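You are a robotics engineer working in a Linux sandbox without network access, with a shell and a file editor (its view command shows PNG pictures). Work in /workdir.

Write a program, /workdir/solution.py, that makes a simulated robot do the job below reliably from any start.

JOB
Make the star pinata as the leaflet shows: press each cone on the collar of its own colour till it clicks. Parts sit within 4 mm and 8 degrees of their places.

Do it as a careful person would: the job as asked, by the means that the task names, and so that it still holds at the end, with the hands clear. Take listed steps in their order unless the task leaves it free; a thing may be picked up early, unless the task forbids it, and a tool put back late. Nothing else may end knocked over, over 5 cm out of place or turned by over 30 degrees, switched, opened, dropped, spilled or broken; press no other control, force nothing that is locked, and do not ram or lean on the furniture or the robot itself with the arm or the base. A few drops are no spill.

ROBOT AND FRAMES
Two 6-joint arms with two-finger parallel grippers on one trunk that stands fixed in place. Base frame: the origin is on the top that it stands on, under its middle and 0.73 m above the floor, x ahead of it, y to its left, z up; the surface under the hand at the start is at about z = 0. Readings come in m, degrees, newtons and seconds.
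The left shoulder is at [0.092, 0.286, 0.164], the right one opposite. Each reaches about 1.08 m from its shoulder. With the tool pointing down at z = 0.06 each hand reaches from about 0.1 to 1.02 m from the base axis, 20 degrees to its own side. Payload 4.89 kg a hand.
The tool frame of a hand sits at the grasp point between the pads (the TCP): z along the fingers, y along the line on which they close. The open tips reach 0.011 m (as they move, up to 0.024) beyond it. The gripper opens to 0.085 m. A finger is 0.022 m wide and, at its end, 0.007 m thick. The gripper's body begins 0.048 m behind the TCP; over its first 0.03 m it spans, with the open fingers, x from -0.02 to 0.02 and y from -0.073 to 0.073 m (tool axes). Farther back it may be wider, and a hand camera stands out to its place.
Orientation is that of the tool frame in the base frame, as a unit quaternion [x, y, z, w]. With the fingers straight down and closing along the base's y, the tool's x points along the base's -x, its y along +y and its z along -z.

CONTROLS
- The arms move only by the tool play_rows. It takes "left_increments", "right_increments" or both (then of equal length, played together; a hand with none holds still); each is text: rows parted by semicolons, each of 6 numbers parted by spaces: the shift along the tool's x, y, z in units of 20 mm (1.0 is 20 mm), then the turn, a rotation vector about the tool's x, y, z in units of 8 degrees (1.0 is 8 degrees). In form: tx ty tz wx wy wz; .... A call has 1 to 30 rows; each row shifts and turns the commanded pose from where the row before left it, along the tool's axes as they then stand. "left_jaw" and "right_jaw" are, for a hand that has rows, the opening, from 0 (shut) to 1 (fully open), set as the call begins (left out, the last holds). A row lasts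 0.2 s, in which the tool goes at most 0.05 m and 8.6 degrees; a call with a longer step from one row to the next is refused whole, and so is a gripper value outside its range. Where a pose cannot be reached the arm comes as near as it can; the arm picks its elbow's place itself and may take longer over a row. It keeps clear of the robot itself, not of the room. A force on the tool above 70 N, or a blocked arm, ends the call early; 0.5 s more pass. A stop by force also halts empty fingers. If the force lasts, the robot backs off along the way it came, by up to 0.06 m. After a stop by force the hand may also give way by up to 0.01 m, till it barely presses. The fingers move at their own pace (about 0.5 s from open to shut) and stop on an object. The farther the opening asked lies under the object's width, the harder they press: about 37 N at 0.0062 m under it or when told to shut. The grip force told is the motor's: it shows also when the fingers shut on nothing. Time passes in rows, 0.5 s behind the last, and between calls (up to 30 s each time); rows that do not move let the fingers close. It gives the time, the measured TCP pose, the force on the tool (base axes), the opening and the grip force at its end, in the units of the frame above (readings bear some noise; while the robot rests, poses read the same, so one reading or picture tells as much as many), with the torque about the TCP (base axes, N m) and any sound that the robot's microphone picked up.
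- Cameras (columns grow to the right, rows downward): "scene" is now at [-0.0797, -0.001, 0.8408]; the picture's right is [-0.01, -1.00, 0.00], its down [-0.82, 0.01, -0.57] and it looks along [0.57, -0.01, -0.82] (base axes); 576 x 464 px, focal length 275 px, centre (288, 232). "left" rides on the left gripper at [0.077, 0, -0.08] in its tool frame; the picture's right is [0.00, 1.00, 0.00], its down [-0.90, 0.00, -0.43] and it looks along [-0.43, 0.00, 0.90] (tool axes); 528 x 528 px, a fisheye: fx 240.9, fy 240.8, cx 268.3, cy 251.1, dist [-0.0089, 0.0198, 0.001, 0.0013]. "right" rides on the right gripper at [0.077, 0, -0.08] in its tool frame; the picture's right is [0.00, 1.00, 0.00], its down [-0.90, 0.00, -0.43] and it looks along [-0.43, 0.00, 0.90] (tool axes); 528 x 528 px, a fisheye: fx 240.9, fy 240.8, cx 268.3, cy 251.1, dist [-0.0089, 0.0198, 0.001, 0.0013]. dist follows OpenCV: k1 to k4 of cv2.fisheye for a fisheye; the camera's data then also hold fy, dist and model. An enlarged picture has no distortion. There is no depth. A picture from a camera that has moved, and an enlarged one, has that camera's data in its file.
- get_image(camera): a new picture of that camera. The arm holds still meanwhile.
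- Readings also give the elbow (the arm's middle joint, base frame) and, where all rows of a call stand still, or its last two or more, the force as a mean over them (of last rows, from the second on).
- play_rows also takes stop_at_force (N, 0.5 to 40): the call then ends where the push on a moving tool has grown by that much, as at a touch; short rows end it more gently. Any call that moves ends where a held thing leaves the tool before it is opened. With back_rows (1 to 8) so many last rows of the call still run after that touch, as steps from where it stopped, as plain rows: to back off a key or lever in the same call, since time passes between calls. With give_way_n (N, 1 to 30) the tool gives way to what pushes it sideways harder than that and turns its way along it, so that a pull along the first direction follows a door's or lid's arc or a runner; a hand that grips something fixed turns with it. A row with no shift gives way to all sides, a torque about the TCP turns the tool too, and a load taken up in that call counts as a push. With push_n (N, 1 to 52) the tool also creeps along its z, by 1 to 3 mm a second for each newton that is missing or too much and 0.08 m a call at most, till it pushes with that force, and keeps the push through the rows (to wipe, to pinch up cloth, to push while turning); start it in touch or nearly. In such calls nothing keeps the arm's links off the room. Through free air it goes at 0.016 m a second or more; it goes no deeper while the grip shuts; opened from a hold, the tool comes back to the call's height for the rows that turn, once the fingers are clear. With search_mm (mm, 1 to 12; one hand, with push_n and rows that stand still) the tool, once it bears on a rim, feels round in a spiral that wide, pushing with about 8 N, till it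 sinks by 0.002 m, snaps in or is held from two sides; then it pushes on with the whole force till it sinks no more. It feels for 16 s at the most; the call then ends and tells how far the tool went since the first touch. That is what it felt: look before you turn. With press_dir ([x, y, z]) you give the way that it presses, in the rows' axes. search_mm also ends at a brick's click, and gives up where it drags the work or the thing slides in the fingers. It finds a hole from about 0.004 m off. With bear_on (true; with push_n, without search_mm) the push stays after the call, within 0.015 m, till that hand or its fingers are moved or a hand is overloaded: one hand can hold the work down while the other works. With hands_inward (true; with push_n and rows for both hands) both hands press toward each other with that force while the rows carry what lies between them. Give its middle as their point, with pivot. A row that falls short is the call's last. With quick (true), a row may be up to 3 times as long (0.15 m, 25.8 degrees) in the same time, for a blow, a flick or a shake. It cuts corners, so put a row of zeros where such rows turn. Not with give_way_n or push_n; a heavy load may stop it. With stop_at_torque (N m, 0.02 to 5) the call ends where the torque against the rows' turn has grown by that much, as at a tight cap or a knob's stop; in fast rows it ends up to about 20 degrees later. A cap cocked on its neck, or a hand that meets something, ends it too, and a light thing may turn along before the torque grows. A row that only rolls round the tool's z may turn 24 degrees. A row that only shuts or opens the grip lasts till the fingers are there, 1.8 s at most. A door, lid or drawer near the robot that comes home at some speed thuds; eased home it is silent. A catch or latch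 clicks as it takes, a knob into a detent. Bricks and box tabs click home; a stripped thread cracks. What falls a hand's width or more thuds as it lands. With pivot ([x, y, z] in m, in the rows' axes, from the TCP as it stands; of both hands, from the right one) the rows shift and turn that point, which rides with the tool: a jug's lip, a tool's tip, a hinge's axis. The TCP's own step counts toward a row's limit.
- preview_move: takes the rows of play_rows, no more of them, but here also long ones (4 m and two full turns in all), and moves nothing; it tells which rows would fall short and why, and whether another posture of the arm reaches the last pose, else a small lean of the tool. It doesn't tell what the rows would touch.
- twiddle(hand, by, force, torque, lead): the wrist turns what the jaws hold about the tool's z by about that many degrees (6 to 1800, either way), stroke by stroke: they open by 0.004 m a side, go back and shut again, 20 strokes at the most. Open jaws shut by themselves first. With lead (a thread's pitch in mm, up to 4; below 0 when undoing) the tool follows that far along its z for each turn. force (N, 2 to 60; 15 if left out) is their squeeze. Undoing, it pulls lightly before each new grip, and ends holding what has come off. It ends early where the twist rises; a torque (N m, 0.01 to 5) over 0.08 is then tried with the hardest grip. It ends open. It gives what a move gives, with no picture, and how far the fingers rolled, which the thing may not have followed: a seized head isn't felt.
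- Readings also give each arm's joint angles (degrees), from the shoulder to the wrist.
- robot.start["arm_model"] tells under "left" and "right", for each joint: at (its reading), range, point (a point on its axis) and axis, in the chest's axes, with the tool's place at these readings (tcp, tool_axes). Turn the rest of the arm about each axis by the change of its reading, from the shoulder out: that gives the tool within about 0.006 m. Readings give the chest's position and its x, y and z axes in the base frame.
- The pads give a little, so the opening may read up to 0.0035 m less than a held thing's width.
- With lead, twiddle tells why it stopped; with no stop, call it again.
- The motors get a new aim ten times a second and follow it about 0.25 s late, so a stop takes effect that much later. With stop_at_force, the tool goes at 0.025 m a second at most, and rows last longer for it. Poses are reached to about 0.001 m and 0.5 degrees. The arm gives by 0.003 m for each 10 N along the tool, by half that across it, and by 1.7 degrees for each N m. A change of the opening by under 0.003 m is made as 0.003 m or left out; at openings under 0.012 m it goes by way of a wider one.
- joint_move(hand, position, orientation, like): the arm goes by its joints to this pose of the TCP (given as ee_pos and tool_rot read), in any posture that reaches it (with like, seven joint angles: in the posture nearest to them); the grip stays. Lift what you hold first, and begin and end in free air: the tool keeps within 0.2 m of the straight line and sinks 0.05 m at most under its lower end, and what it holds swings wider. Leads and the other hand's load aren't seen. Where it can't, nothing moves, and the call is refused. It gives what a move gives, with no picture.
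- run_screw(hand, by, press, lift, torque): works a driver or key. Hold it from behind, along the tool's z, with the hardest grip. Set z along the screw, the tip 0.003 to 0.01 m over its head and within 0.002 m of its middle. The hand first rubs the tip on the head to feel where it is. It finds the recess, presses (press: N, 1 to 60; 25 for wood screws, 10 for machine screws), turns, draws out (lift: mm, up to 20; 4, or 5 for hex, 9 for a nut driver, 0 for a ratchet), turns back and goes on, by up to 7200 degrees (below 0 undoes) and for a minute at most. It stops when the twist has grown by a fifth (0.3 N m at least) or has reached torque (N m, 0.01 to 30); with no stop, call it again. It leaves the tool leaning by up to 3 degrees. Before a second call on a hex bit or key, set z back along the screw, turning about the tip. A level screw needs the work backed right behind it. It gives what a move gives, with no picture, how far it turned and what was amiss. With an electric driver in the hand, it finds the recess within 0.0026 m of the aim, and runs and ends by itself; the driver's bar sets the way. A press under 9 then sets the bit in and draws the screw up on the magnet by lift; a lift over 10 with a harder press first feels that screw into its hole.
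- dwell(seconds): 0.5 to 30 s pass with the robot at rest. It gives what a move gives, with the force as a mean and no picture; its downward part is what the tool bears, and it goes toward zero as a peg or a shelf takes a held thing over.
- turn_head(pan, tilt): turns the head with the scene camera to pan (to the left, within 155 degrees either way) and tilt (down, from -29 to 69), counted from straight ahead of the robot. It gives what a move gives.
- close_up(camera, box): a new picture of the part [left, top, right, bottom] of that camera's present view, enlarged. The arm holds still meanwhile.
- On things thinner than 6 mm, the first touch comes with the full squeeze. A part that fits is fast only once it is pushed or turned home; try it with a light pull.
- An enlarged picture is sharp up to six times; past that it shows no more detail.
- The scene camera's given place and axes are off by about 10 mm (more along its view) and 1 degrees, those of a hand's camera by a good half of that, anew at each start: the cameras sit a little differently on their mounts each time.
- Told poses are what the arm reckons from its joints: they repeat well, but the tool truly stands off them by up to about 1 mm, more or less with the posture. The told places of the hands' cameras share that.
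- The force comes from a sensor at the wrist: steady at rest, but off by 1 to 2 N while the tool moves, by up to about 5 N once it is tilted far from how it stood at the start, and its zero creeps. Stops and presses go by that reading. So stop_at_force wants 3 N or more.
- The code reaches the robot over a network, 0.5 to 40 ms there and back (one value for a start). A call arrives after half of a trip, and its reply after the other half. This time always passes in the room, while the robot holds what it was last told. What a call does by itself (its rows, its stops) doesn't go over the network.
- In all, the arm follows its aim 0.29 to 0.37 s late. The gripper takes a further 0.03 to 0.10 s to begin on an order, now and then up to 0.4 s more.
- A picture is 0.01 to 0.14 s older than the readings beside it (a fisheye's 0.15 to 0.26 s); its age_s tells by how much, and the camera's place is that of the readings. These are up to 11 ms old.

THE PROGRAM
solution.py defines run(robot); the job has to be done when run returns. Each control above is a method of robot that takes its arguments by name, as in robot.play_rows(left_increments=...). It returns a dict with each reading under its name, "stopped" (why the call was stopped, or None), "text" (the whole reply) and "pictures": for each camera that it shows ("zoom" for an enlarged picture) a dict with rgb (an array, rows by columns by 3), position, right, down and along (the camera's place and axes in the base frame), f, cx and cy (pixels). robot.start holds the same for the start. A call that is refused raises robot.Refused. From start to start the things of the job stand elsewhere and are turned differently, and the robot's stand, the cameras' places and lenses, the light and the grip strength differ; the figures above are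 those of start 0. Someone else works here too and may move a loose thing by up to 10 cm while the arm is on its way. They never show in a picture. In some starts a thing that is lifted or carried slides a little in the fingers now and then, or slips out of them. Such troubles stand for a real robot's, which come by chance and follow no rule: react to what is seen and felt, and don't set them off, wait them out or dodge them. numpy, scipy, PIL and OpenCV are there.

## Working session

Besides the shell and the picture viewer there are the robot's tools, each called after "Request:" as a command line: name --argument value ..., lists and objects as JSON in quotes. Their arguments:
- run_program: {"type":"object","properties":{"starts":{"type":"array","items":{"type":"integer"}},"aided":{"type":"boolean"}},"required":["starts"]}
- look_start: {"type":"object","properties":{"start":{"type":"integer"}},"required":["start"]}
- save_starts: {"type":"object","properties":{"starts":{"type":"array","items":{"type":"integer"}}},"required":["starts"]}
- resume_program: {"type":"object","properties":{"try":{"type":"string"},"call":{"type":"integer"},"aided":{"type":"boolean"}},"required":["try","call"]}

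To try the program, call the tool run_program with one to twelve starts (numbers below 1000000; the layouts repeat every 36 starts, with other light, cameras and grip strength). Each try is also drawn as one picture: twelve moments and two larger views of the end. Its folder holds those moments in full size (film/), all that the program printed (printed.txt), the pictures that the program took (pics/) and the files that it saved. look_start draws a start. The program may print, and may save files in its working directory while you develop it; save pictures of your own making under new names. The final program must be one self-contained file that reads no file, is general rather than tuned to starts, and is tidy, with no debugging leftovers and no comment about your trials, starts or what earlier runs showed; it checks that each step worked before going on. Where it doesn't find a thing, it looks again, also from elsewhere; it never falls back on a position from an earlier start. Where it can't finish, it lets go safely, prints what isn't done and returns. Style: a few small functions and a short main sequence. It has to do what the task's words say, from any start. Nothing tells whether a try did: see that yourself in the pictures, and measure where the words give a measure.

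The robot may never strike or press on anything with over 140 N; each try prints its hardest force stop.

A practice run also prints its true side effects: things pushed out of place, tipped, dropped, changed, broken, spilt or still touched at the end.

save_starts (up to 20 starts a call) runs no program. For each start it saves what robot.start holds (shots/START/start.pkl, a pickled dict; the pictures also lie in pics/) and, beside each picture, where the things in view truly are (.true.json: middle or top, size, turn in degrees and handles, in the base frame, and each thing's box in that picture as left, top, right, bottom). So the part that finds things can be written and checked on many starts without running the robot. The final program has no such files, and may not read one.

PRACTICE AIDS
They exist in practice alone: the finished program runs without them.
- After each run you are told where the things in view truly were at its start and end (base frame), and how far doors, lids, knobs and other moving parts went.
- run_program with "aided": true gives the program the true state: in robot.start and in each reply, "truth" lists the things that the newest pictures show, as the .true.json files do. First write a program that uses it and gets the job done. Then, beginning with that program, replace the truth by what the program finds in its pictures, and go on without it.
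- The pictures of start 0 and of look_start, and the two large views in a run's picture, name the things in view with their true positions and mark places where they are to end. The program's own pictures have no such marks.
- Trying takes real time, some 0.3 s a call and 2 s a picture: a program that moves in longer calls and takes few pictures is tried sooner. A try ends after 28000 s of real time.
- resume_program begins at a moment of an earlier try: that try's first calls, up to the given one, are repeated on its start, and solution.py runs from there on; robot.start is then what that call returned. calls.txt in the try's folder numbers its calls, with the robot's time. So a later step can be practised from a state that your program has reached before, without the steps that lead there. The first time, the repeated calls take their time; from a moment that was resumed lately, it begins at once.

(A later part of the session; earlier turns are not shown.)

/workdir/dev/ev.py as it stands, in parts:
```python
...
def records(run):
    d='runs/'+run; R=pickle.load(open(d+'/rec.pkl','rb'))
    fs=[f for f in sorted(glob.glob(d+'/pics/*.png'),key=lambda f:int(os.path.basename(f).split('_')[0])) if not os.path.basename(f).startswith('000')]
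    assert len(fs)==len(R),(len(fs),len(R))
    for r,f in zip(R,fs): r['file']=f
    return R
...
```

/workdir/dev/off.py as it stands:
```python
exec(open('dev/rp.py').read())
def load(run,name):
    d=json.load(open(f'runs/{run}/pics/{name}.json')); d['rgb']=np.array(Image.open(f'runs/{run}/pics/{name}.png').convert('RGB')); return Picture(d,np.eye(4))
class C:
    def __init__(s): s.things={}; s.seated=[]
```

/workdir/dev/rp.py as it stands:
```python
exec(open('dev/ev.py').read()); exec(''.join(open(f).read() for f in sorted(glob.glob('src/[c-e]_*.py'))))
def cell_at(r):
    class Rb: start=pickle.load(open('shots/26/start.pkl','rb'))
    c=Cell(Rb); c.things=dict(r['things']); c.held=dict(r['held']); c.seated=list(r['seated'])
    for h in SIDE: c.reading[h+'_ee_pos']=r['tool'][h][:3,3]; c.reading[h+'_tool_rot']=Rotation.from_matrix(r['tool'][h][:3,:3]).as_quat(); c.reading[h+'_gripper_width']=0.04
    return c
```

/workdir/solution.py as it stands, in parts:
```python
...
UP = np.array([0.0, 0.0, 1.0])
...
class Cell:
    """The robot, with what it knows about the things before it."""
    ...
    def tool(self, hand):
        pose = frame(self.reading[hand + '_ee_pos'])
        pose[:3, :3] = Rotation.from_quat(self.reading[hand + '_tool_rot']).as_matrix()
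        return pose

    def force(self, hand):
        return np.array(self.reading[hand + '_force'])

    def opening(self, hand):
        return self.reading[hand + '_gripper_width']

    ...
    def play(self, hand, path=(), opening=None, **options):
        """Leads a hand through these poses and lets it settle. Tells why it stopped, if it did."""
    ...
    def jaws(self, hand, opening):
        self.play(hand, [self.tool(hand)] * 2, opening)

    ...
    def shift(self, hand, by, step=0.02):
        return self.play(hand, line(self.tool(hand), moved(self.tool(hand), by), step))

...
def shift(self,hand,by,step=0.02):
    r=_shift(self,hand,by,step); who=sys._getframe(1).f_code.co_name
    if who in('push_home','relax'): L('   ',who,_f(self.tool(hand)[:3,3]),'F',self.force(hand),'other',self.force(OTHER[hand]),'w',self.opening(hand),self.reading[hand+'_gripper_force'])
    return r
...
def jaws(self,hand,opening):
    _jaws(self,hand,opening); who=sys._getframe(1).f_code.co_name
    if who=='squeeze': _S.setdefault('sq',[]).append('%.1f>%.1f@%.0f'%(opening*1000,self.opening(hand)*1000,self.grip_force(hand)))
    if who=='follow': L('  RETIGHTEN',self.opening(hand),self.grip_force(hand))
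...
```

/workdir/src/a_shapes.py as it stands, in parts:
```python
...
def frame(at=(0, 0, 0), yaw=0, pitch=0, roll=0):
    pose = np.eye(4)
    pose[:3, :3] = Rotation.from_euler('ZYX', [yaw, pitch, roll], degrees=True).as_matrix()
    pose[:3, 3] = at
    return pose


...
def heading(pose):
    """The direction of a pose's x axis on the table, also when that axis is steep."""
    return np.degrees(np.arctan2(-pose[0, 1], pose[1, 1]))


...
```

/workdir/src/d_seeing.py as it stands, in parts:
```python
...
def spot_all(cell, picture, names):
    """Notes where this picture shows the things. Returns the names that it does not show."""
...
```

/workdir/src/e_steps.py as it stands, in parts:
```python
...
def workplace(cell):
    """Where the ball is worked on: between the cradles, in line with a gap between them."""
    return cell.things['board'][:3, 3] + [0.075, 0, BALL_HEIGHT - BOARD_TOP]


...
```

Request:
run_program --starts '[1000,1001,1002,1003,1004,1005,1012,1021]' --aided true

```text
start 1000: the program ran to its end; ended at 150 s after 76 calls; force stops 0; side effects: none; picture: runs/037_start1000/film.png
truly, at the start (base frame, m): pinata ball middle [0.466, 0.041, 0.068], turned 36.0 degrees; red cone middle [0.515, -0.291, 0.037], turned 90.0 degrees; yellow cone middle [0.605, 0.295, 0.037], turned 90.0 degrees; blue cone middle [0.425, 0.295, 0.037], turned 90.0 degrees; orange cone middle [0.515, 0.295, 0.037], turned 90.0 degrees; green cone middle [0.605, -0.291, 0.037], turned 90.0 degrees; purple cone middle [0.425, -0.291, 0.037], turned 90.0 degrees; pink cone middle [0.314, 0.155, 0.03], turned -150.0 degrees; pinata board middle [0.485, 0.002, 0.019], turned 90.0 degrees
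truly, at the end (base frame, m): pinata ball middle [0.56, 0.005, 0.068], turned -29.0 degrees; red cone middle [0.516, -0.291, 0.036], turned 0.0 degrees; yellow cone middle [0.606, 0.295, 0.036], turned 180.0 degrees; blue cone middle [0.558, 0.149, 0.067], turned -178.0 degrees; orange cone middle [0.516, 0.295, 0.036], turned 180.0 degrees; green cone middle [0.606, -0.291, 0.036], turned 0.0 degrees; purple cone middle [0.426, -0.291, 0.036], turned 0.0 degrees; pink cone middle [0.329, 0.148, 0.023], turned -114.0 degrees; pinata board middle [0.485, 0.002, 0.019], turned 90.0 degrees
extra error (-2.2, 2.2, -1)
Not done: yellow, orange, red, purple, green, pink

start 1001: the program ran to its end; ended at 201 s after 97 calls; force stops 0; side effects: none; picture: runs/037_start1001/film.png
truly, at the start (base frame, m): pinata ball middle [0.526, 0.022, 0.068], turned -168.0 degrees; red cone middle [0.565, -0.191, 0.037], turned 90.0 degrees; yellow cone middle [0.655, 0.396, 0.037], turned 90.0 degrees; blue cone middle [0.475, 0.396, 0.037], turned 90.0 degrees; orange cone middle [0.565, 0.396, 0.037], turned 90.0 degrees; green cone middle [0.655, -0.191, 0.037], turned 90.0 degrees; purple cone middle [0.475, -0.191, 0.037], turned 90.0 degrees; pink cone middle [0.365, 0.355, 0.024], turned -4.0 degrees; pinata board middle [0.535, 0.102, 0.019], turned 90.0 degrees; pinata leaflet middle [0.21, 0.102, 0.133], turned 90.0 degrees
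truly, at the end (base frame, m): pinata ball middle [0.607, 0.099, 0.068], turned -29.0 degrees; red cone middle [0.566, -0.191, 0.036], turned 0.0 degrees; yellow cone middle [0.656, 0.395, 0.036], turned 180.0 degrees; blue cone middle [0.605, 0.243, 0.067], turned -178.0 degrees; orange cone middle [0.566, 0.395, 0.036], turned 180.0 degrees; green cone middle [0.656, -0.191, 0.036], turned 0.0 degrees; purple cone middle [0.476, -0.191, 0.036], turned 0.0 degrees; pink cone middle [0.365, 0.355, 0.024], turned -4.0 degrees; coconut bar middle [0.56, -0.591, 0.009], turned 5.0 degrees; pinata board middle [0.535, 0.102, 0.019], turned 90.0 degrees; milk fudge middle [0.42, -0.601, 0.009], turned -4.0 degrees; pink gift box right inner wall middle [0.53, -0.668, 0.001], turned to 0.0 degrees (shut 90.0, open 0.0); pink gift box right wall top middle [0.53, -0.695, 0.001], turned to 0.0 degrees (shut 90.0, open 0.0); pink gift box right outer wall middle [0.53, -0.724, 0.001], turned to -0.0 degrees (shut 90.0, open 0.0); pink gift box right front ear middle [0.608, -0.729, 0.001], turned to -0.0 degrees (shut 90.0, open 0.0); pink gift box right back ear middle [0.452, -0.729, 0.001], turned to 0.0 degrees (shut 90.0, open 0.0)
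truly, parts that move: pink gift box right inner wall turns from 90 (shut) to 0 (open) degrees: 0 at the start, 0 to 0 on the way, 0 at the end; pink gift box right wall top turns from 90 (shut) to 0 (open) degrees: 0 at the start, 0 to 0 on the way, 0 at the end; pink gift box right outer wall turns from 90 (shut) to 0 (open) degrees: -0 at the start, -0 to -0 on the way, -0 at the end; pink gift box right front ear turns from 90 (shut) to 0 (open) degrees: -0 at the start, -0 to -0 on the way, -0 at the end; pink gift box right back ear turns from 90 (shut) to 0 (open) degrees: 0 at the start, 0 to 0 on the way, 0 at the end
extra error (-2.2, 2.2, -1)
Not done: yellow, orange, red, purple, green, pink

start 1002: the program ran to its end; ended at 240 s after 116 calls; force stops 0; side effects: none; picture: runs/037_start1002/film.png
truly, at the start (base frame, m): pinata ball middle [0.636, -0.054, 0.068], turned 25.0 degrees; red cone middle [0.565, -0.291, 0.037], turned 90.0 degrees; yellow cone middle [0.655, 0.295, 0.037], turned 90.0 degrees; blue cone middle [0.475, 0.295, 0.037], turned 90.0 degrees; orange cone middle [0.565, 0.295, 0.037], turned 90.0 degrees; green cone middle [0.655, -0.291, 0.037], turned 90.0 degrees; purple cone middle [0.475, -0.291, 0.037], turned 90.0 degrees; pink cone middle [0.651, 0.155, 0.027], turned -40.0 degrees; pinata board middle [0.535, 0.002, 0.019], turned 90.0 degrees
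truly, at the end (base frame, m): pinata ball middle [0.61, 0.004, 0.068], turned -30.0 degrees; red cone middle [0.564, -0.291, 0.036], turned 180.0 degrees; yellow cone middle [0.654, 0.295, 0.036], turned 0.0 degrees; blue cone middle [0.61, 0.148, 0.067], turned -1.0 degrees; orange cone middle [0.564, 0.295, 0.036], turned 0.0 degrees; green cone middle [0.654, -0.291, 0.036], turned 180.0 degrees; purple cone middle [0.474, -0.291, 0.036], turned 180.0 degrees; pink cone middle [0.287, 0.483, 0.017], turned 74.0 degrees; pinata board middle [0.535, 0.002, 0.019], turned 90.0 degrees; coconut bar middle [0.56, -0.691, 0.009], turned 5.0 degrees; milk fudge middle [0.42, -0.701, 0.009], turned -4.0 degrees
extra error (2.2, -2.2, 1)
Not done: yellow, orange, red, purple, green, pink

start 1003: the program ran to its end; ended at 250 s after 122 calls; force stops 0; side effects: none; picture: runs/037_start1003/film.png
truly, at the start (base frame, m): pinata ball middle [0.562, 0.106, 0.068], turned -58.0 degrees; red cone middle [0.565, -0.241, 0.037], turned 90.0 degrees; yellow cone middle [0.655, 0.345, 0.037], turned 90.0 degrees; blue cone middle [0.475, 0.345, 0.037], turned 90.0 degrees; orange cone middle [0.565, 0.345, 0.037], turned 90.0 degrees; green cone middle [0.655, -0.241, 0.037], turned 90.0 degrees; purple cone middle [0.475, -0.241, 0.037], turned 90.0 degrees; pink cone middle [0.351, 0.164, 0.022], turned 78.0 degrees; pinata board middle [0.535, 0.052, 0.019], turned 90.0 degrees; pinata leaflet middle [0.203, 0.021, 0.133], turned 88.0 degrees
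truly, at the end (base frame, m): pinata ball middle [0.609, 0.058, 0.068], turned -30.0 degrees; red cone middle [0.566, -0.241, 0.036], turned 0.0 degrees; yellow cone middle [0.654, 0.345, 0.036], turned 0.0 degrees; blue cone middle [0.609, 0.202, 0.067], turned -177.0 degrees; orange cone middle [0.564, 0.345, 0.036], turned 0.0 degrees; green cone middle [0.654, -0.241, 0.036], turned 180.0 degrees; purple cone middle [0.474, -0.241, 0.036], turned 180.0 degrees; pink cone middle [0.388, 0.345, 0.026], turned 27.0 degrees; coconut bar middle [0.56, -0.641, 0.009], turned 5.0 degrees; milk fudge middle [0.42, -0.651, 0.009], turned -4.0 degrees; pinata board middle [0.535, 0.052, 0.019], turned 90.0 degrees; pink gift box right inner wall middle [0.53, -0.718, 0.001], turned to 0.0 degrees (shut 90.0, open 0.0)
truly, parts that move: pink gift box right inner wall turns from 90 (shut) to 0 (open) degrees: 0 at the start, 0 to 0 on the way, 0 at the end
extra error (2.2, -2.2, 1)
Not done: yellow, orange, red, purple, green, pink

start 1004: the program ran to its end; ended at 280 s after 127 calls; force stops 0; side effects: none; picture: runs/037_start1004/film.png
truly, at the start (base frame, m): pinata ball middle [0.446, -0.045, 0.068], turned 44.0 degrees; red cone middle [0.515, -0.291, 0.037], turned 90.0 degrees; yellow cone middle [0.605, 0.295, 0.037], turned 90.0 degrees; blue cone middle [0.425, 0.295, 0.037], turned 90.0 degrees; orange cone middle [0.515, 0.295, 0.037], turned 90.0 degrees; green cone middle [0.605, -0.291, 0.037], turned 90.0 degrees; purple cone middle [0.425, -0.291, 0.037], turned 90.0 degrees; pink cone middle [0.586, 0.122, 0.027], turned -167.0 degrees; pinata board middle [0.485, 0.002, 0.019], turned 90.0 degrees
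truly, at the end (base frame, m): pinata ball middle [0.566, 0.005, 0.068], turned -29.0 degrees; red cone middle [0.516, -0.291, 0.036], turned 0.0 degrees; yellow cone middle [0.606, 0.295, 0.036], turned 180.0 degrees; blue cone middle [0.564, 0.149, 0.067], turned -178.0 degrees; orange cone middle [0.516, 0.295, 0.036], turned 180.0 degrees; green cone middle [0.606, -0.291, 0.036], turned 0.0 degrees; purple cone middle [0.426, -0.291, 0.036], turned 0.0 degrees; pink cone middle [0.402, 0.451, 0.017], turned 67.0 degrees; pinata board middle [0.485, 0.002, 0.019], turned 90.0 degrees; pinata leaflet middle [0.19, -0.134, 0.133], turned 92.0 degrees
extra error (3, 0, 2)
Not done: yellow, orange, red, purple, green, pink

start 1005: the program ran to its end; ended at 217 s after 102 calls; force stops 0; side effects: none; picture: runs/037_start1005/film.png
truly, at the start (base frame, m): pinata ball middle [0.582, 0.142, 0.068], turned -79.0 degrees; red cone middle [0.565, -0.241, 0.037], turned 90.0 degrees; yellow cone middle [0.655, 0.346, 0.037], turned 90.0 degrees; blue cone middle [0.475, 0.346, 0.037], turned 90.0 degrees; orange cone middle [0.565, 0.346, 0.037], turned 90.0 degrees; green cone middle [0.655, -0.241, 0.037], turned 90.0 degrees; purple cone middle [0.475, -0.241, 0.037], turned 90.0 degrees; pink cone middle [0.363, 0.267, 0.023], turned 167.0 degrees; pinata board middle [0.535, 0.052, 0.019], turned 90.0 degrees; pinata leaflet middle [0.217, -0.014, 0.133], turned 85.0 degrees
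truly, at the end (base frame, m): pinata ball middle [0.611, 0.052, 0.068], turned -31.0 degrees; red cone middle [0.566, -0.241, 0.036], turned 0.0 degrees; yellow cone middle [0.654, 0.345, 0.036], turned 0.0 degrees; blue cone middle [0.612, 0.196, 0.067], turned -2.0 degrees; orange cone middle [0.44, 0.483, 0.017], turned 113.0 degrees; green cone middle [0.654, -0.241, 0.036], turned 180.0 degrees; purple cone middle [0.474, -0.241, 0.036], turned 180.0 degrees; pink cone middle [0.364, 0.27, 0.023], turned 118.0 degrees; coconut bar middle [0.56, -0.641, 0.009], turned 5.0 degrees; milk fudge middle [0.42, -0.651, 0.009], turned -4.0 degrees; pinata board middle [0.535, 0.052, 0.019], turned 90.0 degrees; pink gift box right inner wall middle [0.53, -0.718, 0.001], turned to 0.0 degrees (shut 90.0, open 0.0)
truly, parts that move: pink gift box right inner wall turns from 90 (shut) to 0 (open) degrees: 0 at the start, 0 to 0 on the way, 0 at the end
extra error (-2.2, 2.2, -1)
Not done: yellow, orange, red, purple, green, pink

start 1012: the program ran to its end; ended at 204 s after 99 calls; force stops 0; side effects: none; picture: runs/037_start1012/film.png
truly, at the start (base frame, m): pinata ball middle [0.606, 0.127, 0.068], turned 74.0 degrees; red cone middle [0.565, -0.241, 0.037], turned 90.0 degrees; yellow cone middle [0.655, 0.345, 0.037], turned 90.0 degrees; blue cone middle [0.475, 0.345, 0.037], turned 90.0 degrees; orange cone middle [0.565, 0.345, 0.037], turned 90.0 degrees; green cone middle [0.655, -0.241, 0.037], turned 90.0 degrees; purple cone middle [0.475, -0.241, 0.037], turned 90.0 degrees; pink cone middle [0.346, 0.332, 0.022], turned -21.0 degrees; pinata leaflet middle [0.212, 0.022, 0.133], turned 88.0 degrees; pinata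 board middle [0.535, 0.052, 0.019], turned 90.0 degrees
truly, at the end (base frame, m): pinata ball middle [0.61, 0.056, 0.068], turned -30.0 degrees; red cone middle [0.564, -0.241, 0.036], turned 180.0 degrees; yellow cone middle [0.654, 0.345, 0.036], turned 0.0 degrees; blue cone middle [0.609, 0.2, 0.067], turned -1.0 degrees; orange cone middle [0.564, 0.345, 0.036], turned 0.0 degrees; green cone middle [0.654, -0.241, 0.036], turned 180.0 degrees; purple cone middle [0.474, -0.241, 0.036], turned 180.0 degrees; pink cone middle [0.347, 0.334, 0.022], turned 32.0 degrees; coconut bar middle [0.56, -0.641, 0.009], turned 5.0 degrees; milk fudge middle [0.42, -0.651, 0.009], turned -4.0 degrees; pinata board middle [0.535, 0.052, 0.019], turned 90.0 degrees; pink gift box right inner wall middle [0.53, -0.718, 0.001], turned to 0.0 degrees (shut 90.0, open 0.0)
truly, parts that move: pink gift box right inner wall turns from 90 (shut) to 0 (open) degrees: 0 at the start, 0 to 0 on the way, 0 at the end
extra error (0, 3, 0)
Not done: yellow, orange, red, purple, green, pink

start 1021: the program ran to its end; ended at 176 s after 89 calls; force stops 0; side effects: none; picture: runs/037_start1021/film.png
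truly, at the start (base frame, m): pinata ball middle [0.429, -0.042, 0.068], turned -9.0 degrees; red cone middle [0.515, -0.291, 0.037], turned 90.0 degrees; yellow cone middle [0.605, 0.295, 0.037], turned 90.0 degrees; blue cone middle [0.425, 0.295, 0.037], turned 90.0 degrees; orange cone middle [0.515, 0.295, 0.037], turned 90.0 degrees; green cone middle [0.605, -0.291, 0.037], turned 90.0 degrees; purple cone middle [0.425, -0.291, 0.037], turned 90.0 degrees; pink cone middle [0.324, 0.139, 0.024], turned 31.0 degrees; pinata board middle [0.485, 0.002, 0.019], turned 90.0 degrees
truly, at the end (base frame, m): pinata ball middle [0.559, 0.001, 0.068], turned -30.0 degrees; red cone middle [0.516, -0.291, 0.036], turned 0.0 degrees; yellow cone middle [0.606, 0.295, 0.036], turned 180.0 degrees; blue cone middle [0.558, 0.145, 0.067], turned -180.0 degrees; orange cone middle [0.516, 0.295, 0.036], turned 180.0 degrees; green cone middle [0.606, -0.291, 0.036], turned 0.0 degrees; purple cone middle [0.426, -0.291, 0.036], turned 0.0 degrees; pink cone middle [0.329, 0.138, 0.025], turned 29.0 degrees; pinata board middle [0.485, 0.002, 0.019], turned 90.0 degrees
extra error (-3, 0, 0)
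Not done: yellow, orange, red, purple, green, pink
```

```bash
cd /workdir && for s in 1005 1002; do echo == $s; cut -c1-170 runs/037_start$s/debug.txt | grep -v "push_home (\|relax\|squeeze" | head -90; done; for s in 1000 1001 1003 1004 1012 1021; do grep -h "  ball err\|look_around\|TROUBLE" runs/037_start$s/debug.txt | tr '\n' ' '; echo; done
```

```text
== 1005
    0   spot p0 look_for board [] (478,10,9) 2 err(-57.0,-42.0) yaw 1.5
    0   spot p0 look_for leaflet [] (184,-60,0) -4 err(-33.0,-46.0) yaw 0.5
    9   spot p1 look_for board [] (475,10,9) 2 err(-60.0,-42.0) yaw 1.5
    9   spot p1 look_for ball [0.38] None
    9   spot p1 look_for yellow [0.47] None
    9   spot p1 look_for pink [0.8] (320,206,29) 170 err(-52.8,-59.2,4.4) tilt 98.4/102
    9 calibrate #5
    9   spot p3 sight_ball ball [0.9] (548,94,35) -79 err(-33.6,-47.7,-33.2) yaw -0.2
   26   spot p4 sight_ball ball [0.89] (582,145,73) -79 err(-0.2,3.0,4.8) yaw -0.0
   31   spot p5 sight_ball ball [0.86] (578,142,73) -79 err(-3.6,-0.4,4.8) yaw -0.0
   34   spot p6 sight_ball ball [0.85] (581,138,73) -79 err(-0.8,-4.0,4.9) yaw -0.0
   46   spot p7 sight_ball ball [0.85] (583,137,76) -79 err(1.2,-4.7,7.8) yaw 0.1
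   50   spot p8 sight_ball ball [0.87] (577,136,75) -79 err(-4.9,-6.1,6.6) yaw 0.4
   55   spot p9 sight_ball ball [0.87] (575,141,75) -78 err(-7.1,-0.9,6.8) yaw 0.5
   59   mount scene (-7.9,-5.7,14.0) (0.10,-0.04,-0.49)
   59   mount right (3.0,-1.8,8.5) (-0.55,-0.19,-0.49)
   59   mount left (1.7,1.2,5.8) (0.14,0.11,-0.65)
   59   ball err(-0.7,-0.4,0.0) yaw 0.6
   59   spot p10 look_for board [] (535,55,9) 1 err(0.0,3.0) yaw 0.8
   59   spot p10 look_for leaflet [] (226,-15,0) -4 err(9.0,-1.0) yaw 0.5
   59   spot p11 look_for leaflet [] (226,-18,0) -4 err(9.0,-4.0) yaw 0.5
   59 fit_cone blue #24
   59   spot p12 look_for board [] (535,52,9) 1 err(0.0,0.0) yaw 0.8
   59   spot p12 look_for blue [] None
   59   spot p12 look_for red [] None
   59   spot p12 look_for purple [] None
   59   spot p12 look_for green [] None
   59   spot p12 look_for pink [] None
   59   spot p12 look_for pink [0.78] (370,260,29) 167 err(-3.3,-4.6,4.5) tilt 98.4/102
   59 pick_up left orange #25
   73   spot p13 look_at orange [0.91] (566,336,37) 91 err(0.6,-0.1,-0.5) tilt 91.2/90
   82   spot p14 look_at orange [0.87] (565,335,37) 91 err(-0.6,-0.9,-0.3) tilt 89.8/90
   82 grasp left #31
   96   width 0.0363 15.3 off (0.6,0.3,-0.4) F [ 0.5 -1.6  0.9]
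   99 put_aside left #40
  103    #42 stopped in row 8 (left hand): the force on the tool changed by as much as was asked {}
  115 hold_ball right blue #45
  115 turn_ball right #45
  119   spot p15 look_at ball [0.84] (581,142,68) -78 err(-1.1,-0.2,-0.4) yaw 0.6
  119 grasp right #47
  130   width 0.0464 15.5 off (0.4,0.2,0.6) F [ 0.5 -0.4  1.2]
  142   spot p16 look_at ball [0.88] (609,51,67) -30 err(-1.5,-0.7,-0.6) yaw 0.0
  142 grasp right #58
  157   width 0.0456 17.1 off (0.2,-0.2,1.0) F [-3.1  0.9  0.3]
  157 pick_up left blue #66
  160   spot p17 look_at blue [0.81] (475,334,37) 90 err(-0.3,-0.5,-0.6) tilt 91.7/90
  160 grasp left #68
  175   width 0.0374 17.5 off (0.3,0.1,0.4) F [ 0.8 -1.2 -0.8]
  178   fit p18 measure_held blue 0.95 moved (0.7,0.1,-0.9) (0.0,-3.4,-0.3) err(-0.3,-0.8,-0.8) tilt 88.6/90
  178 line_up left #78
  182   fit p19 measure_held blue 0.90 moved (-0.3,-0.2,0.6) (0.0,1.9,-0.3) err(-0.7,-0.5,-0.4) tilt 91.8/92
  182   fit p19 measure_held ball 0.82 moved (1.0,2.6,0.2) (0.0,0.0,-0.1) err(0.7,1.1,-0.4) yaw -0.1
  184 push_home left #81
  193    #88 None {'heard': 'snap'}
  203 check_seat left blue #94
  203   fit p20 on_collar ball 0.82 moved (0.5,-2.0,0.2) (0.2,0.4,0.1) err(0.1,-1.9,-0.2) yaw 1.0
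  203   fit p20 on_collar blue 0.63 moved (0.3,0.4,-0.1) (-0.0,0.1,-0.7) err(-1.0,-0.3,1.3) tilt 89.8/90
  217 END calls 102 pictures 22 real 258
== 1002
    0   spot p0 look_for board [] (553,28,9) -0 err(18.0,26.0) yaw -0.4
    0   spot p0 look_for leaflet [] (205,60,0) 2 
    9   spot p1 look_for board [] (553,31,9) -0 err(18.0,29.0) yaw -0.4
    9   spot p1 look_for pink [0.79] (687,210,29) -39 err(44.3,48.6,0.9) tilt 97.4/98
    9 calibrate #4
    9   spot p2 sight_ball ball [0.94] (636,-17,108) 26 err(0.3,37.4,40.0) yaw 0.5
   25   spot p3 sight_ball ball [0.85] (638,-54,70) 25 err(2.2,0.3,1.7) yaw 0.2
   30   spot p4 sight_ball ball [0.89] (636,-52,69) 25 err(-0.2,1.8,1.3) yaw 0.2
   34   spot p5 sight_ball ball [0.9] (635,-54,69) 25 err(-0.9,0.1,1.3) yaw 0.0
   45   spot p6 sight_ball ball [0.85] (641,-63,75) 25 err(5.5,-8.8,7.5) yaw -0.0
   49   spot p7 sight_ball ball [0.83] (630,-60,75) 25 err(-6.3,-5.9,7.2) yaw 0.0
   53   spot p8 sight_ball ball [0.84] (630,-48,75) 25 err(-5.5,6.0,7.0) yaw 0.1
   57   mount scene (8.1,3.2,15.4) (0.89,-0.56,0.36)
   57   mount right (-0.2,1.3,9.5) (-0.93,0.33,0.12)
   57   mount left (1.1,-1.6,1.6) (-0.45,-0.37,-0.12)
   57   ball err(0.9,-0.0,0.0) yaw 0.1
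   57   spot p9 look_for board [] (535,4,9) -0 err(0.0,2.0) yaw 0.0
   57   spot p9 look_for leaflet [] (187,33,0) 3 
   57   spot p10 look_for leaflet [] (187,33,0) 3 
   57 carry_leaflet #23
   64 grasp left #25
   70   width 0.0028 22.5 off (0.0,-0.7,-0.7) F [ 0.8 -2.4  2. ]
   83   spot p11 look_for leaflet [] (220,0,0) -0 
   83 fit_cone blue #35
   83   spot p12 look_for board [] (535,4,9) -0 
   83   spot p12 look_for pink [] None
   83   spot p12 look_for pink [0.76] (645,161,29) -38 err(2.0,0.0,0.3) tilt 100.2/98
   83 pick_up left pink #36
   92   spot p13 look_at pink [0.91] (644,161,29) -40 err(1.1,-0.2,0.5) tilt 98.4/98
   92 grasp left #38
  103   width 0.0364 14.4 off (0.2,-0.6,0.3) F [ 0.   0.2 -0.6]
  105 put_aside left #45
  111    #47 stopped in row 9 (left hand): the force on the tool changed by as much as was asked {}
  120 hold_ball right blue #50
  120 turn_ball right #50
  125   spot p14 look_at ball [0.85] (637,-54,68) 25 err(1.3,0.1,0.5) yaw 0.2
  125 grasp right #52
  136   width 0.0465 15.8 off (-0.0,-0.6,0.3) F [-2.   0.6  1.1]
  148   spot p15 look_at ball [0.86] (611,3,69) -30 err(1.5,-0.8,0.8) yaw -0.4
  148 grasp right #63
  159   width 0.0456 17.3 off (-0.2,0.0,0.2) F [-1.9 -0.3  2.8]
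  159 pick_up left blue #69
  162   spot p16 look_at blue [0.88] (475,285,37) 90 err(0.1,0.6,-0.7) tilt 91.7/90
  162 grasp left #71
  173   width 0.0372 14.1 off (0.1,0.3,-0.0) F [1.7 0.1 2.1]
  175   fit p17 measure_held blue 0.90 moved (0.3,-0.7,-1.9) (0.0,-2.0,0.2) err(0.5,0.7,-1.4) tilt 89.7/90
  175 line_up left #79
  179   fit p18 measure_held blue 0.93 moved (-0.0,0.5,1.4) (0.0,-0.8,-0.0) err(0.1,0.4,-0.5) tilt 89.4/91
  179   fit p18 measure_held ball 0.91 moved (-1.9,1.8,0.2) (0.0,0.0,0.7) err(0.8,1.7,1.0) yaw 0.3
  181   fit p19 measure_held blue 0.97 moved (0.1,-0.1,0.1) (-0.0,0.2,0.3) err(-0.1,0.4,-0.7) tilt 90.6/92
  181   fit p19 measure_held ball 0.77 moved (0.2,0.0,0.0) (0.0,-0.0,0.0) err(1.0,1.6,1.0) yaw 0.3
  182 push_home left #84
  190    #90 None {'heard': 'snap'}
  199 check_seat left blue #96
  199   fit p20 on_collar ball 0.85 moved (0.5,-1.7,-1.7) (0.2,0.4,-0.1) err(0.6,-0.1,-0.7) yaw 0.2
  199   fit p20 on_collar blue 0.82 moved (-0.1,-0.4,-0.1) (-0.0,0.1,-0.0) err(0.4,0.2,0.6) tilt 89.9/90
  213 carry_leaflet #104
  220 grasp left #106
  227   width 0.0031 22.5 off (0.6,-0.1,-0.1) F [ 0.2 -1.6  2. ]
  240 END calls 116 pictures 23 real 261
   56   ball err(-1.2,0.1,0.0) yaw 0.0 
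   55   ball err(-0.5,0.9,0.0) yaw 0.4 
   54   ball err(-0.2,0.5,0.0) yaw -0.0 
   58   ball err(-0.5,0.4,0.0) yaw 0.3 
   56   ball err(-0.1,0.8,0.0) yaw 0.3 
   58   ball err(0.6,-0.2,0.0) yaw 0.1 
```

```bash
cd /workdir && cat > /tmp/f.py <<'EOF'
exec(open('dev/off.py').read())
R=records('037_start1002')
for i,r in enumerate(R):
    t=r['truth'].get('pink')
    print(i,r['who'],r['camera'],r['call'],t and (t['centre'],t['yaw'],t.get('tilt')), 'pink' in r['things'] and r['things']['pink'][:3,3].round(3))
EOF
python3 /tmp/f.py; ls runs/037_start1002/film; sed -n 44,52p runs/037_start1002/calls.txt
```

```text
0 look_for scene 1 ([0.651, 0.155, 0.027], -40.0, 98) False
1 look_for scene 4 ([0.651, 0.155, 0.027], -40.0, 98) False
2 sight_ball scene 5 ([0.651, 0.155, 0.027], -40.0, 98) [0.687 0.21  0.029]
3 sight_ball left 8 ([0.651, 0.155, 0.027], -40.0, 98) [0.687 0.21  0.029]
4 sight_ball left 10 ([0.651, 0.155, 0.027], -40.0, 98) [0.687 0.21  0.029]
5 sight_ball left 12 ([0.651, 0.155, 0.027], -40.0, 98) [0.687 0.21  0.029]
6 sight_ball right 16 ([0.651, 0.155, 0.027], -40.0, 98) [0.687 0.21  0.029]
7 sight_ball right 18 ([0.651, 0.155, 0.027], -40.0, 98) [0.687 0.21  0.029]
8 sight_ball right 20 ([0.651, 0.155, 0.027], -40.0, 98) [0.687 0.21  0.029]
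9 look_for scene 22 ([0.651, 0.155, 0.027], -40.0, 98) [0.687 0.21  0.029]
10 look_for scene 23 ([0.651, 0.155, 0.027], -40.0, 98) [0.687 0.21  0.029]
11 look_for scene 35 ([0.651, 0.155, 0.027], -40.0, 98) [0.687 0.21  0.029]
12 look_for scene 36 ([0.651, 0.155, 0.027], -40.0, 98) [0.687 0.21  0.029]
13 look_at left 38 ([0.651, 0.155, 0.027], -40.0, 98) [0.645 0.161 0.029]
14 look_at right 52 ([0.287, 0.483, 0.017], 74.0, 99) [0.387 0.283 0.029]
15 look_at right 63 ([0.287, 0.483, 0.017], 74.0, 99) [0.387 0.283 0.029]
16 look_at left 71 ([0.287, 0.483, 0.017], 74.0, 99) [0.387 0.283 0.029]
17 measure_held left 79 ([0.287, 0.483, 0.017], 74.0, 99) [0.387 0.283 0.029]
18 measure_held left 81 ([0.287, 0.483, 0.017], 74.0, 99) [0.387 0.283 0.029]
19 measure_held left 83 ([0.287, 0.483, 0.017], 74.0, 99) [0.387 0.283 0.029]
20 on_collar left 97 ([0.287, 0.483, 0.017], 74.0, 99) [0.387 0.283 0.029]
21 look_for scene 104 ([0.287, 0.483, 0.017], 74.0, 99) [0.387 0.283 0.029]
22 look_for scene 116 ([0.287, 0.483, 0.017], 74.0, 99) [0.387 0.283 0.029]
00_0s.png
01_16s.png
02_38s.png
03_57s.png
04_76s.png
05_92s.png
06_111s.png
07_133s.png
08_157s.png
09_201s.png
10_225s.png
11_240s.png
44 102.8 s play_rows
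45 105.3 s play_rows
46 111.0 s play_rows
47 113.2 s play_rows
48 115.0 s play_rows
49 116.8 s play_rows
50 120.3 s play_rows
51 125.2 s play_rows
52 125.2 s close_up
```

View /workdir/runs/037_start1002/film.png

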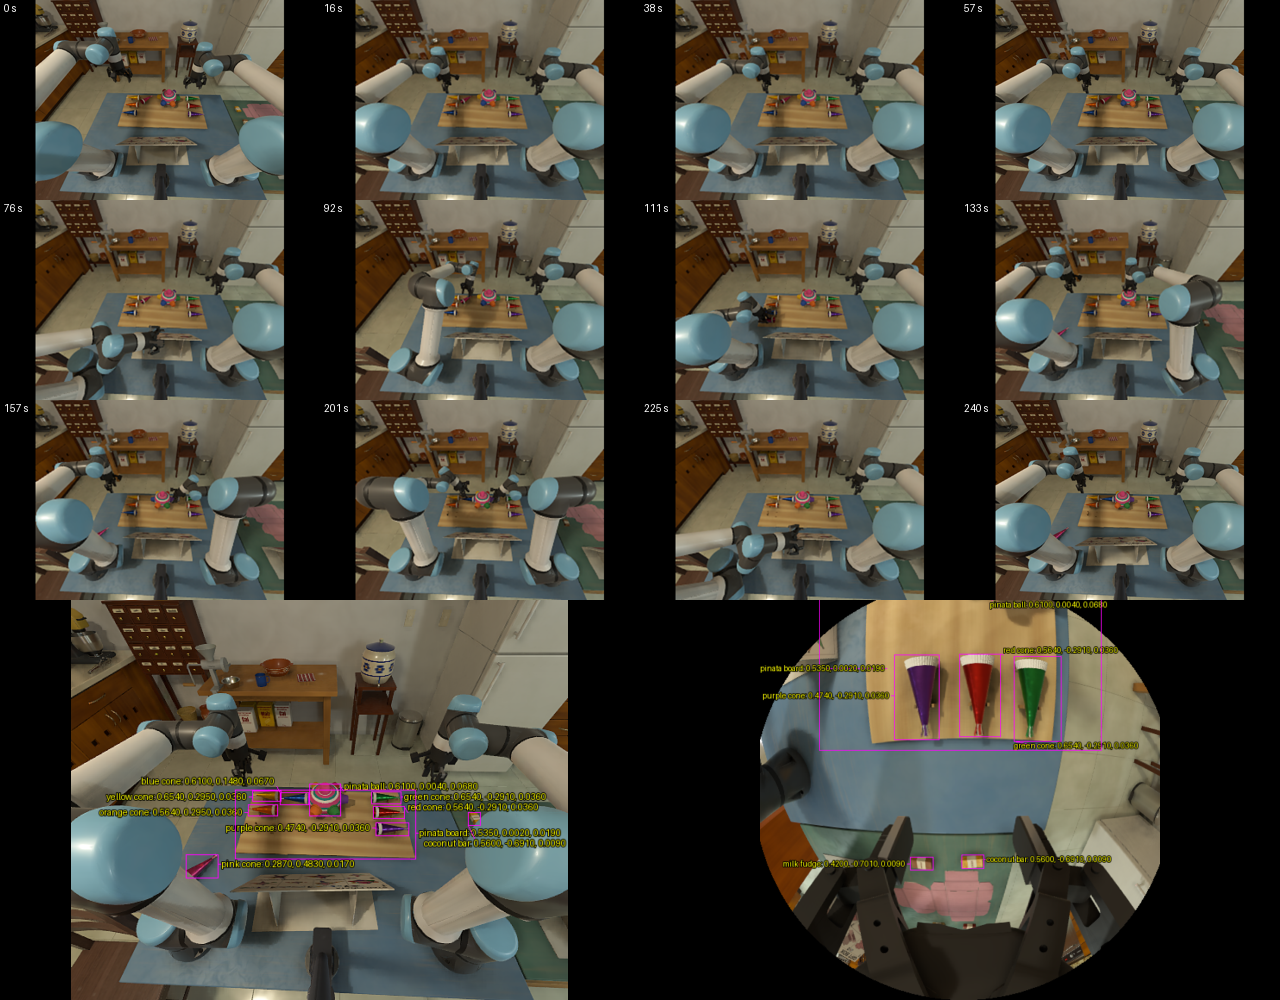

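```bash
cd /workdir && ls runs | sed 's/_start.*//' | sort | uniq -c | tr '\n' ' ' && cat > /tmp/g.py <<'EOF'
exec(open('dev/off.py').read())
LAY=pickle.load(open('dev/layouts.pkl','rb'))
for run in sorted(glob.glob('runs/03[035]_*')+glob.glob('runs/03[12]_*')):
    run=os.path.basename(run); s=int(run.split('start')[1])
    if s<1000: continue
    names=[os.path.basename(f)[:-4] for f in sorted(glob.glob(f'runs/{run}/pics/*_zoom.png'))]
    js={n:json.load(open(f'runs/{run}/pics/{n}.json')) for n in names}
    sv=[n for n in names if js[n]['position'][2]>0.75 and js[n]['f']<700]
    if len(sv)<4: continue
    out=[]
    for n in (sv[1],sv[2],sv[3]):
        c=C(); p=load(run,n); spot_all(c,p,['board']); 
        spot_all(c,p,['ball']) if n==sv[1] else c.things.__setitem__('ball',frame(workplace(c)))
        if spot_all(c,p,['pink']): out.append('-'); continue
        q=inv(c.things['board'])@c.things['pink']; out.append('(%4.0f %4.0f %4.0f)'%(*(1000*q[:2,3]),heading(q)))
    print(run,s%36,*out,flush=True)
EOF
OMP_NUM_THREADS=1 python3 /tmp/g.py
```

```text
      1 002       1 004       1 005       1 006       1 007       1 008       1 009       1 010       1 011       1 012       1 013       1 014       1 015       1 016       3 017      12 018       1 019       1 020       1 021       3 022       3 023      12 024      12 027       4 028       3 029      12 030      12 031       4 032      12 033       2 034      12 035       8 037 030_start1000 28 (-172  144 -170) (-142  138 -168) ( -28  455   58)
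030_start1001 29 (-177  260  -54) (-173  262  -54) (-175  260  -54)
030_start1002 30 ( 106  160  -38) (-147  279   88) (-147  279   88)
030_start1003 31 (-175  103  129) (-176  106  129) (-176  106  130)
030_start1004 32 ( 111  120 -167) (-153  270   64) (-153  270   64)
030_start1005 33 (-161  213  168) (-161  217  170) (-161  217  170)
030_start1006 34 (-147  284  -78) (-159  282  -74) (-159  282  -75)
030_start1007 35 ( -65  153   79) (-142  270   88) (-142  270   88)
030_start1008 0 (-171  326   -7) (-163  321   -5) (-163  321   -6)
030_start1009 1 ( 161  162  -18) - (-145  303   90)
030_start1010 2 (  48  160 -174) (-142  275   92) (-142  275   92)
030_start1011 3 ( -98  147 -156) (-125  300   95) (-123  301   95)
031_start1012 4 (-195  282  -19) (-195  282  -20) (-195  282  -19)
031_start1013 5 ( 121  161   83) (-149  279   87) (-149  279   87)
031_start1014 6 ( -12  176  127) (-147  281   89) (-147  281   89)
031_start1015 7 ( 114  164  -85) (-146  265   88) (-146  265   88)
031_start1016 8 ( 169  161  175) (-143  283   90) (-143  283   90)
031_start1017 9 (   7  142  -38) (-146  278   89) (-146  278   88)
031_start1018 10 (-195  -47  104) (-147 -278  -88) (-147 -278  -89)
031_start1019 11 (-162  361  100) (-159  361  101) (-159  361  101)
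031_start1020 12 (-124  136  -87) (-145  279   63) (-145  279   63)
031_start1021 13 (-177  146  -30) (-163  144  -31) (-162  144  -31)
031_start1022 14 (-144  163  -91) (-142  276   89) (-145  276   89)
031_start1023 15 ( -53  167  126) (-145  269   87) (-147  268   87)
032_start1013 5 ( 121  161   83) (-150  278   86) (-150  278   86)
032_start1018 10 (-194  -47  103) (-146 -279  -95) (-146 -279  -94)
032_start1020 12 (-124  136  -87) (-146  278   62) (-144  278   63)
032_start1022 14 (-144  163  -91) (-146  275   88) (-143  275   88)
033_start1024 16 ( -77  131 -127) (-143  274   65) (-143  274   65)
033_start1025 17 (  62   61  102) (-151  302   89) (-146  302   88)
033_start1026 18 (-165  292  144) (-165  292  144) (-165  292  145)
033_start1027 19 - (-142  276   94) (-142  276   94)
033_start1028 20 (-191  288  -27) (-196  250   -6) (-194  256   -9)
033_start1029 21 (-196   82  -48) (-196   81  -48) (-196   82  -48)
033_start1030 22 (-126  306 -116) (-132  309 -112) (-132  310 -113)
033_start1031 23 (-190  309 -103) (-345  213  -12) (-345  213  -12)
033_start1032 24 (  41  151  -61) (-142  274   88) (-147  273   88)
033_start1033 25 ( 121  121  -42) ( -51  430   52) ( -51  430   52)
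033_start1034 26 ( -96   64  -38) (-141  277   91) (-141  276   90)
033_start1035 27 (-182  191  -41) (-177  195  -40) (-183  192  -40)
035_start1036 28 (-153  146 -171) - ( -42  424   58)
035_start1040 32 ( 112  124 -167) ( 131  128 -168) (-109  438    2)
035_start1042 34 (-150  322  -77) (-150  322  -78) (-150  322  -77)
035_start1044 0 (-168  315   -7) (-165  312   -5) (-164  312   -5)
035_start1045 1 ( 156  152  -18) (-147  279   92) (-147  279   92)
035_start1056 12 (-131  145  -87) (-104  448   -1) (-104  448   -1)
035_start1057 13 (-169  146  -31) (-164  146  -32) (-164  145  -31)
035_start1060 16 ( -81  143 -131) (-102  449    1) (-102  449    1)
035_start1066 22 (-130  307 -119) (-144  277   90) (-141  277   90)
035_start1067 23 (-181  317 -103) (-144  289   86) (-144  289   86)
035_start1069 25 ( 117  124  -42) (-153  305   87) (-157  305   85)
035_start1103 23 (-184  301 -103) (-156  274   87) (-156  274   87)
```

```bash
cd /workdir && cat > dev/rel.sh <<'EOS'
cat src/[a-e]_*.py > solution.py
cat >> solution.py <<EOF
def run(robot):
    robot.start.setdefault('pictures',{})
    cell=Cell(robot); hand='left'
    def show(tag):
        o=robot.get_image(camera='left'); t=[t for t in o['truth'] if t['name']=='pink cone']
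        print(tag,round(o['t'],1),[(x['centre'],x['yaw'],x.get('tilt')) for x in t],cell.tool(hand)[:3,3].round(4),cell.force(hand),cell.opening(hand))
    print(cell.tool(hand).round(2))
    show('held')
    for w in $1:
        cell.jaws(hand,w); show('open %s'%w)
    cell.shift(hand,0.07*UP); show('up')
    for i in range(3): cell.play(hand); show('later')
EOF
EOS
sh dev/rel.sh "[0.066]"
```

```text
(no output)
```

Request:
resume_program --try "037_start1002" --call 46 --aided true

```text
start 1002: the program crashed; ended at 111 s after 1 calls; force stops 0; side effects: pinata cone pink is still touched; picture: runs/038_start1002/film.png
truly, at the start (base frame, m): pinata ball middle [0.636, -0.054, 0.068], turned 25.0 degrees; red cone middle [0.565, -0.291, 0.037], turned 90.0 degrees; yellow cone middle [0.655, 0.295, 0.037], turned 90.0 degrees; blue cone middle [0.475, 0.295, 0.037], turned 90.0 degrees; orange cone middle [0.565, 0.295, 0.037], turned 90.0 degrees; green cone middle [0.655, -0.291, 0.037], turned 90.0 degrees; purple cone middle [0.475, -0.291, 0.037], turned 90.0 degrees; pink cone middle [0.651, 0.155, 0.027], turned -40.0 degrees; pinata board middle [0.535, 0.002, 0.019], turned 90.0 degrees
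truly, at the end (base frame, m): pinata ball middle [0.636, -0.054, 0.068], turned 25.0 degrees; red cone middle [0.565, -0.291, 0.037], turned 90.0 degrees; yellow cone middle [0.655, 0.295, 0.037], turned 90.0 degrees; blue cone middle [0.475, 0.295, 0.037], turned 90.0 degrees; orange cone middle [0.565, 0.295, 0.037], turned 90.0 degrees; green cone middle [0.655, -0.291, 0.037], turned 90.0 degrees; purple cone middle [0.475, -0.291, 0.037], turned 90.0 degrees; pink cone middle [0.387, 0.293, 0.057], turned 88.0 degrees; pinata board middle [0.535, 0.002, 0.019], turned 90.0 degrees; pinata leaflet middle [0.214, -0.002, 0.133], turned 90.0 degrees; coconut bar middle [0.56, -0.691, 0.009], turned 5.0 degrees; milk fudge middle [0.42, -0.701, 0.009], turned -4.0 degrees
[[-0.   -1.   -0.01  0.39]
 [-0.95  0.01 -0.31  0.28]
 [ 0.31  0.01 -0.95  0.07]
 [ 0.    0.    0.    1.  ]]
Traceback (most recent call last):
  File "solution.py", line 1136, in run
    show('held')
    ~~~~^^^^^^^^
  File "solution.py", line 1134, in show
    print(tag,round(o['t'],1),[(x['centre'],x['yaw'],x.get('tilt')) for x in t],cell.tool(hand)[:3,3].round(4),cell.force(hand),cell.opening(hand))
                    ~^^^^^
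KeyError: 't'
```

```bash
cd /workdir && sed -i "s/round(o\['t'\],1),//" dev/rel.sh && sh dev/rel.sh "[0.066]"
```

```text
(no output)
```

Request:
resume_program --try "037_start1002" --call 47 --aided true

```text
start 1002: the program ran to its end; ended at 120 s after 11 calls; force stops 0; side effects: none; picture: runs/039_start1002/film.png
truly, at the start (base frame, m): pinata ball middle [0.636, -0.054, 0.068], turned 25.0 degrees; red cone middle [0.565, -0.291, 0.037], turned 90.0 degrees; yellow cone middle [0.655, 0.295, 0.037], turned 90.0 degrees; blue cone middle [0.475, 0.295, 0.037], turned 90.0 degrees; orange cone middle [0.565, 0.295, 0.037], turned 90.0 degrees; green cone middle [0.655, -0.291, 0.037], turned 90.0 degrees; purple cone middle [0.475, -0.291, 0.037], turned 90.0 degrees; pink cone middle [0.651, 0.155, 0.027], turned -40.0 degrees; pinata board middle [0.535, 0.002, 0.019], turned 90.0 degrees
truly, at the end (base frame, m): pinata ball middle [0.636, -0.054, 0.068], turned 25.0 degrees; red cone middle [0.565, -0.291, 0.037], turned 90.0 degrees; yellow cone middle [0.655, 0.295, 0.037], turned 89.0 degrees; blue cone middle [0.475, 0.295, 0.037], turned 90.0 degrees; orange cone middle [0.565, 0.295, 0.037], turned 89.0 degrees; green cone middle [0.655, -0.291, 0.037], turned 91.0 degrees; purple cone middle [0.475, -0.291, 0.037], turned 90.0 degrees; pink cone middle [0.279, 0.472, 0.017], turned 65.0 degrees; pinata leaflet middle [0.214, -0.002, 0.133], turned 90.0 degrees; pinata board middle [0.535, 0.002, 0.019], turned 90.0 degrees; coconut bar middle [0.56, -0.691, 0.009], turned 5.0 degrees; milk fudge middle [0.42, -0.701, 0.009], turned -4.0 degrees
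[[ 0.   -1.    0.    0.39]
 [-0.95 -0.   -0.32  0.28]
 [ 0.32 -0.   -0.95  0.04]
 [ 0.    0.    0.    1.  ]]
held [([0.388, 0.293, 0.027], 91.0, 98)] [0.3876 0.2841 0.0382] [0.8 0.1 0.5] 0.0364
open 0.066 [([0.376, 0.293, 0.027], 164.0, 98)] [0.3875 0.2841 0.0382] [ 1.1 -0.1  0.2] 0.0661
up [([0.269, 0.38, 0.018], 131.0, 98)] [0.3869 0.2839 0.1082] [1.4 0.1 0.4] 0.0661
later [([0.276, 0.465, 0.018], 64.0, 98)] [0.3869 0.2839 0.1081] [1.6 0.  0.5] 0.0661
later [([0.279, 0.472, 0.017], 65.0, 99)] [0.3869 0.2839 0.1081] [1.4 0.  0.4] 0.0661
later [([0.279, 0.472, 0.017], 65.0, 99)] [0.3869 0.2839 0.1082] [ 1.3 -0.1  0.5] 0.0661
```

```bash
cd /workdir && sh dev/rel.sh "[0.041,0.066]"
```

```text
(no output)
```

Request:
resume_program --try "037_start1002" --call 47 --aided true

```text
start 1002: the program ran to its end; ended at 121 s after 13 calls; force stops 0; side effects: none; picture: runs/040_start1002/film.png
truly, at the start (base frame, m): pinata ball middle [0.636, -0.054, 0.068], turned 25.0 degrees; red cone middle [0.565, -0.291, 0.037], turned 90.0 degrees; yellow cone middle [0.655, 0.295, 0.037], turned 90.0 degrees; blue cone middle [0.475, 0.295, 0.037], turned 90.0 degrees; orange cone middle [0.565, 0.295, 0.037], turned 90.0 degrees; green cone middle [0.655, -0.291, 0.037], turned 90.0 degrees; purple cone middle [0.475, -0.291, 0.037], turned 90.0 degrees; pink cone middle [0.651, 0.155, 0.027], turned -40.0 degrees; pinata board middle [0.535, 0.002, 0.019], turned 90.0 degrees
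truly, at the end (base frame, m): pinata ball middle [0.636, -0.054, 0.068], turned 25.0 degrees; red cone middle [0.565, -0.291, 0.037], turned 90.0 degrees; yellow cone middle [0.655, 0.295, 0.037], turned 90.0 degrees; blue cone middle [0.475, 0.295, 0.037], turned 90.0 degrees; orange cone middle [0.565, 0.295, 0.037], turned 90.0 degrees; green cone middle [0.655, -0.291, 0.037], turned 90.0 degrees; purple cone middle [0.475, -0.291, 0.037], turned 90.0 degrees; pink cone middle [0.381, 0.293, 0.026], turned 157.0 degrees; pinata leaflet middle [0.214, -0.002, 0.133], turned 90.0 degrees; pinata board middle [0.535, 0.002, 0.019], turned 90.0 degrees; coconut bar middle [0.56, -0.691, 0.009], turned 5.0 degrees; milk fudge middle [0.42, -0.701, 0.009], turned -4.0 degrees
[[ 0.   -1.    0.    0.39]
 [-0.95 -0.   -0.32  0.28]
 [ 0.32 -0.   -0.95  0.04]
 [ 0.    0.    0.    1.  ]]
held [([0.388, 0.293, 0.027], 91.0, 98)] [0.3876 0.2841 0.0382] [0.8 0.1 0.5] 0.0364
open 0.041 [([0.386, 0.293, 0.027], 122.0, 98)] [0.3875 0.2841 0.0382] [1. 0. 0.] 0.0412
open 0.066 [([0.381, 0.293, 0.026], 157.0, 99)] [0.3875 0.2841 0.0382] [1.  0.1 0. ] 0.0661
up [([0.381, 0.293, 0.026], 157.0, 99)] [0.3873 0.2841 0.1082] [ 0.7 -0.1 -0.1] 0.0661
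later [([0.381, 0.293, 0.026], 157.0, 99)] [0.3874 0.2841 0.1081] [ 0.7 -0.1  0.2] 0.0661
later [([0.381, 0.293, 0.026], 157.0, 99)] [0.3874 0.2841 0.1081] [0.9 0.  0.1] 0.0661
later [([0.381, 0.293, 0.026], 157.0, 99)] [0.3874 0.2841 0.1081] [ 0.9 -0.2  0. ] 0.0661
```

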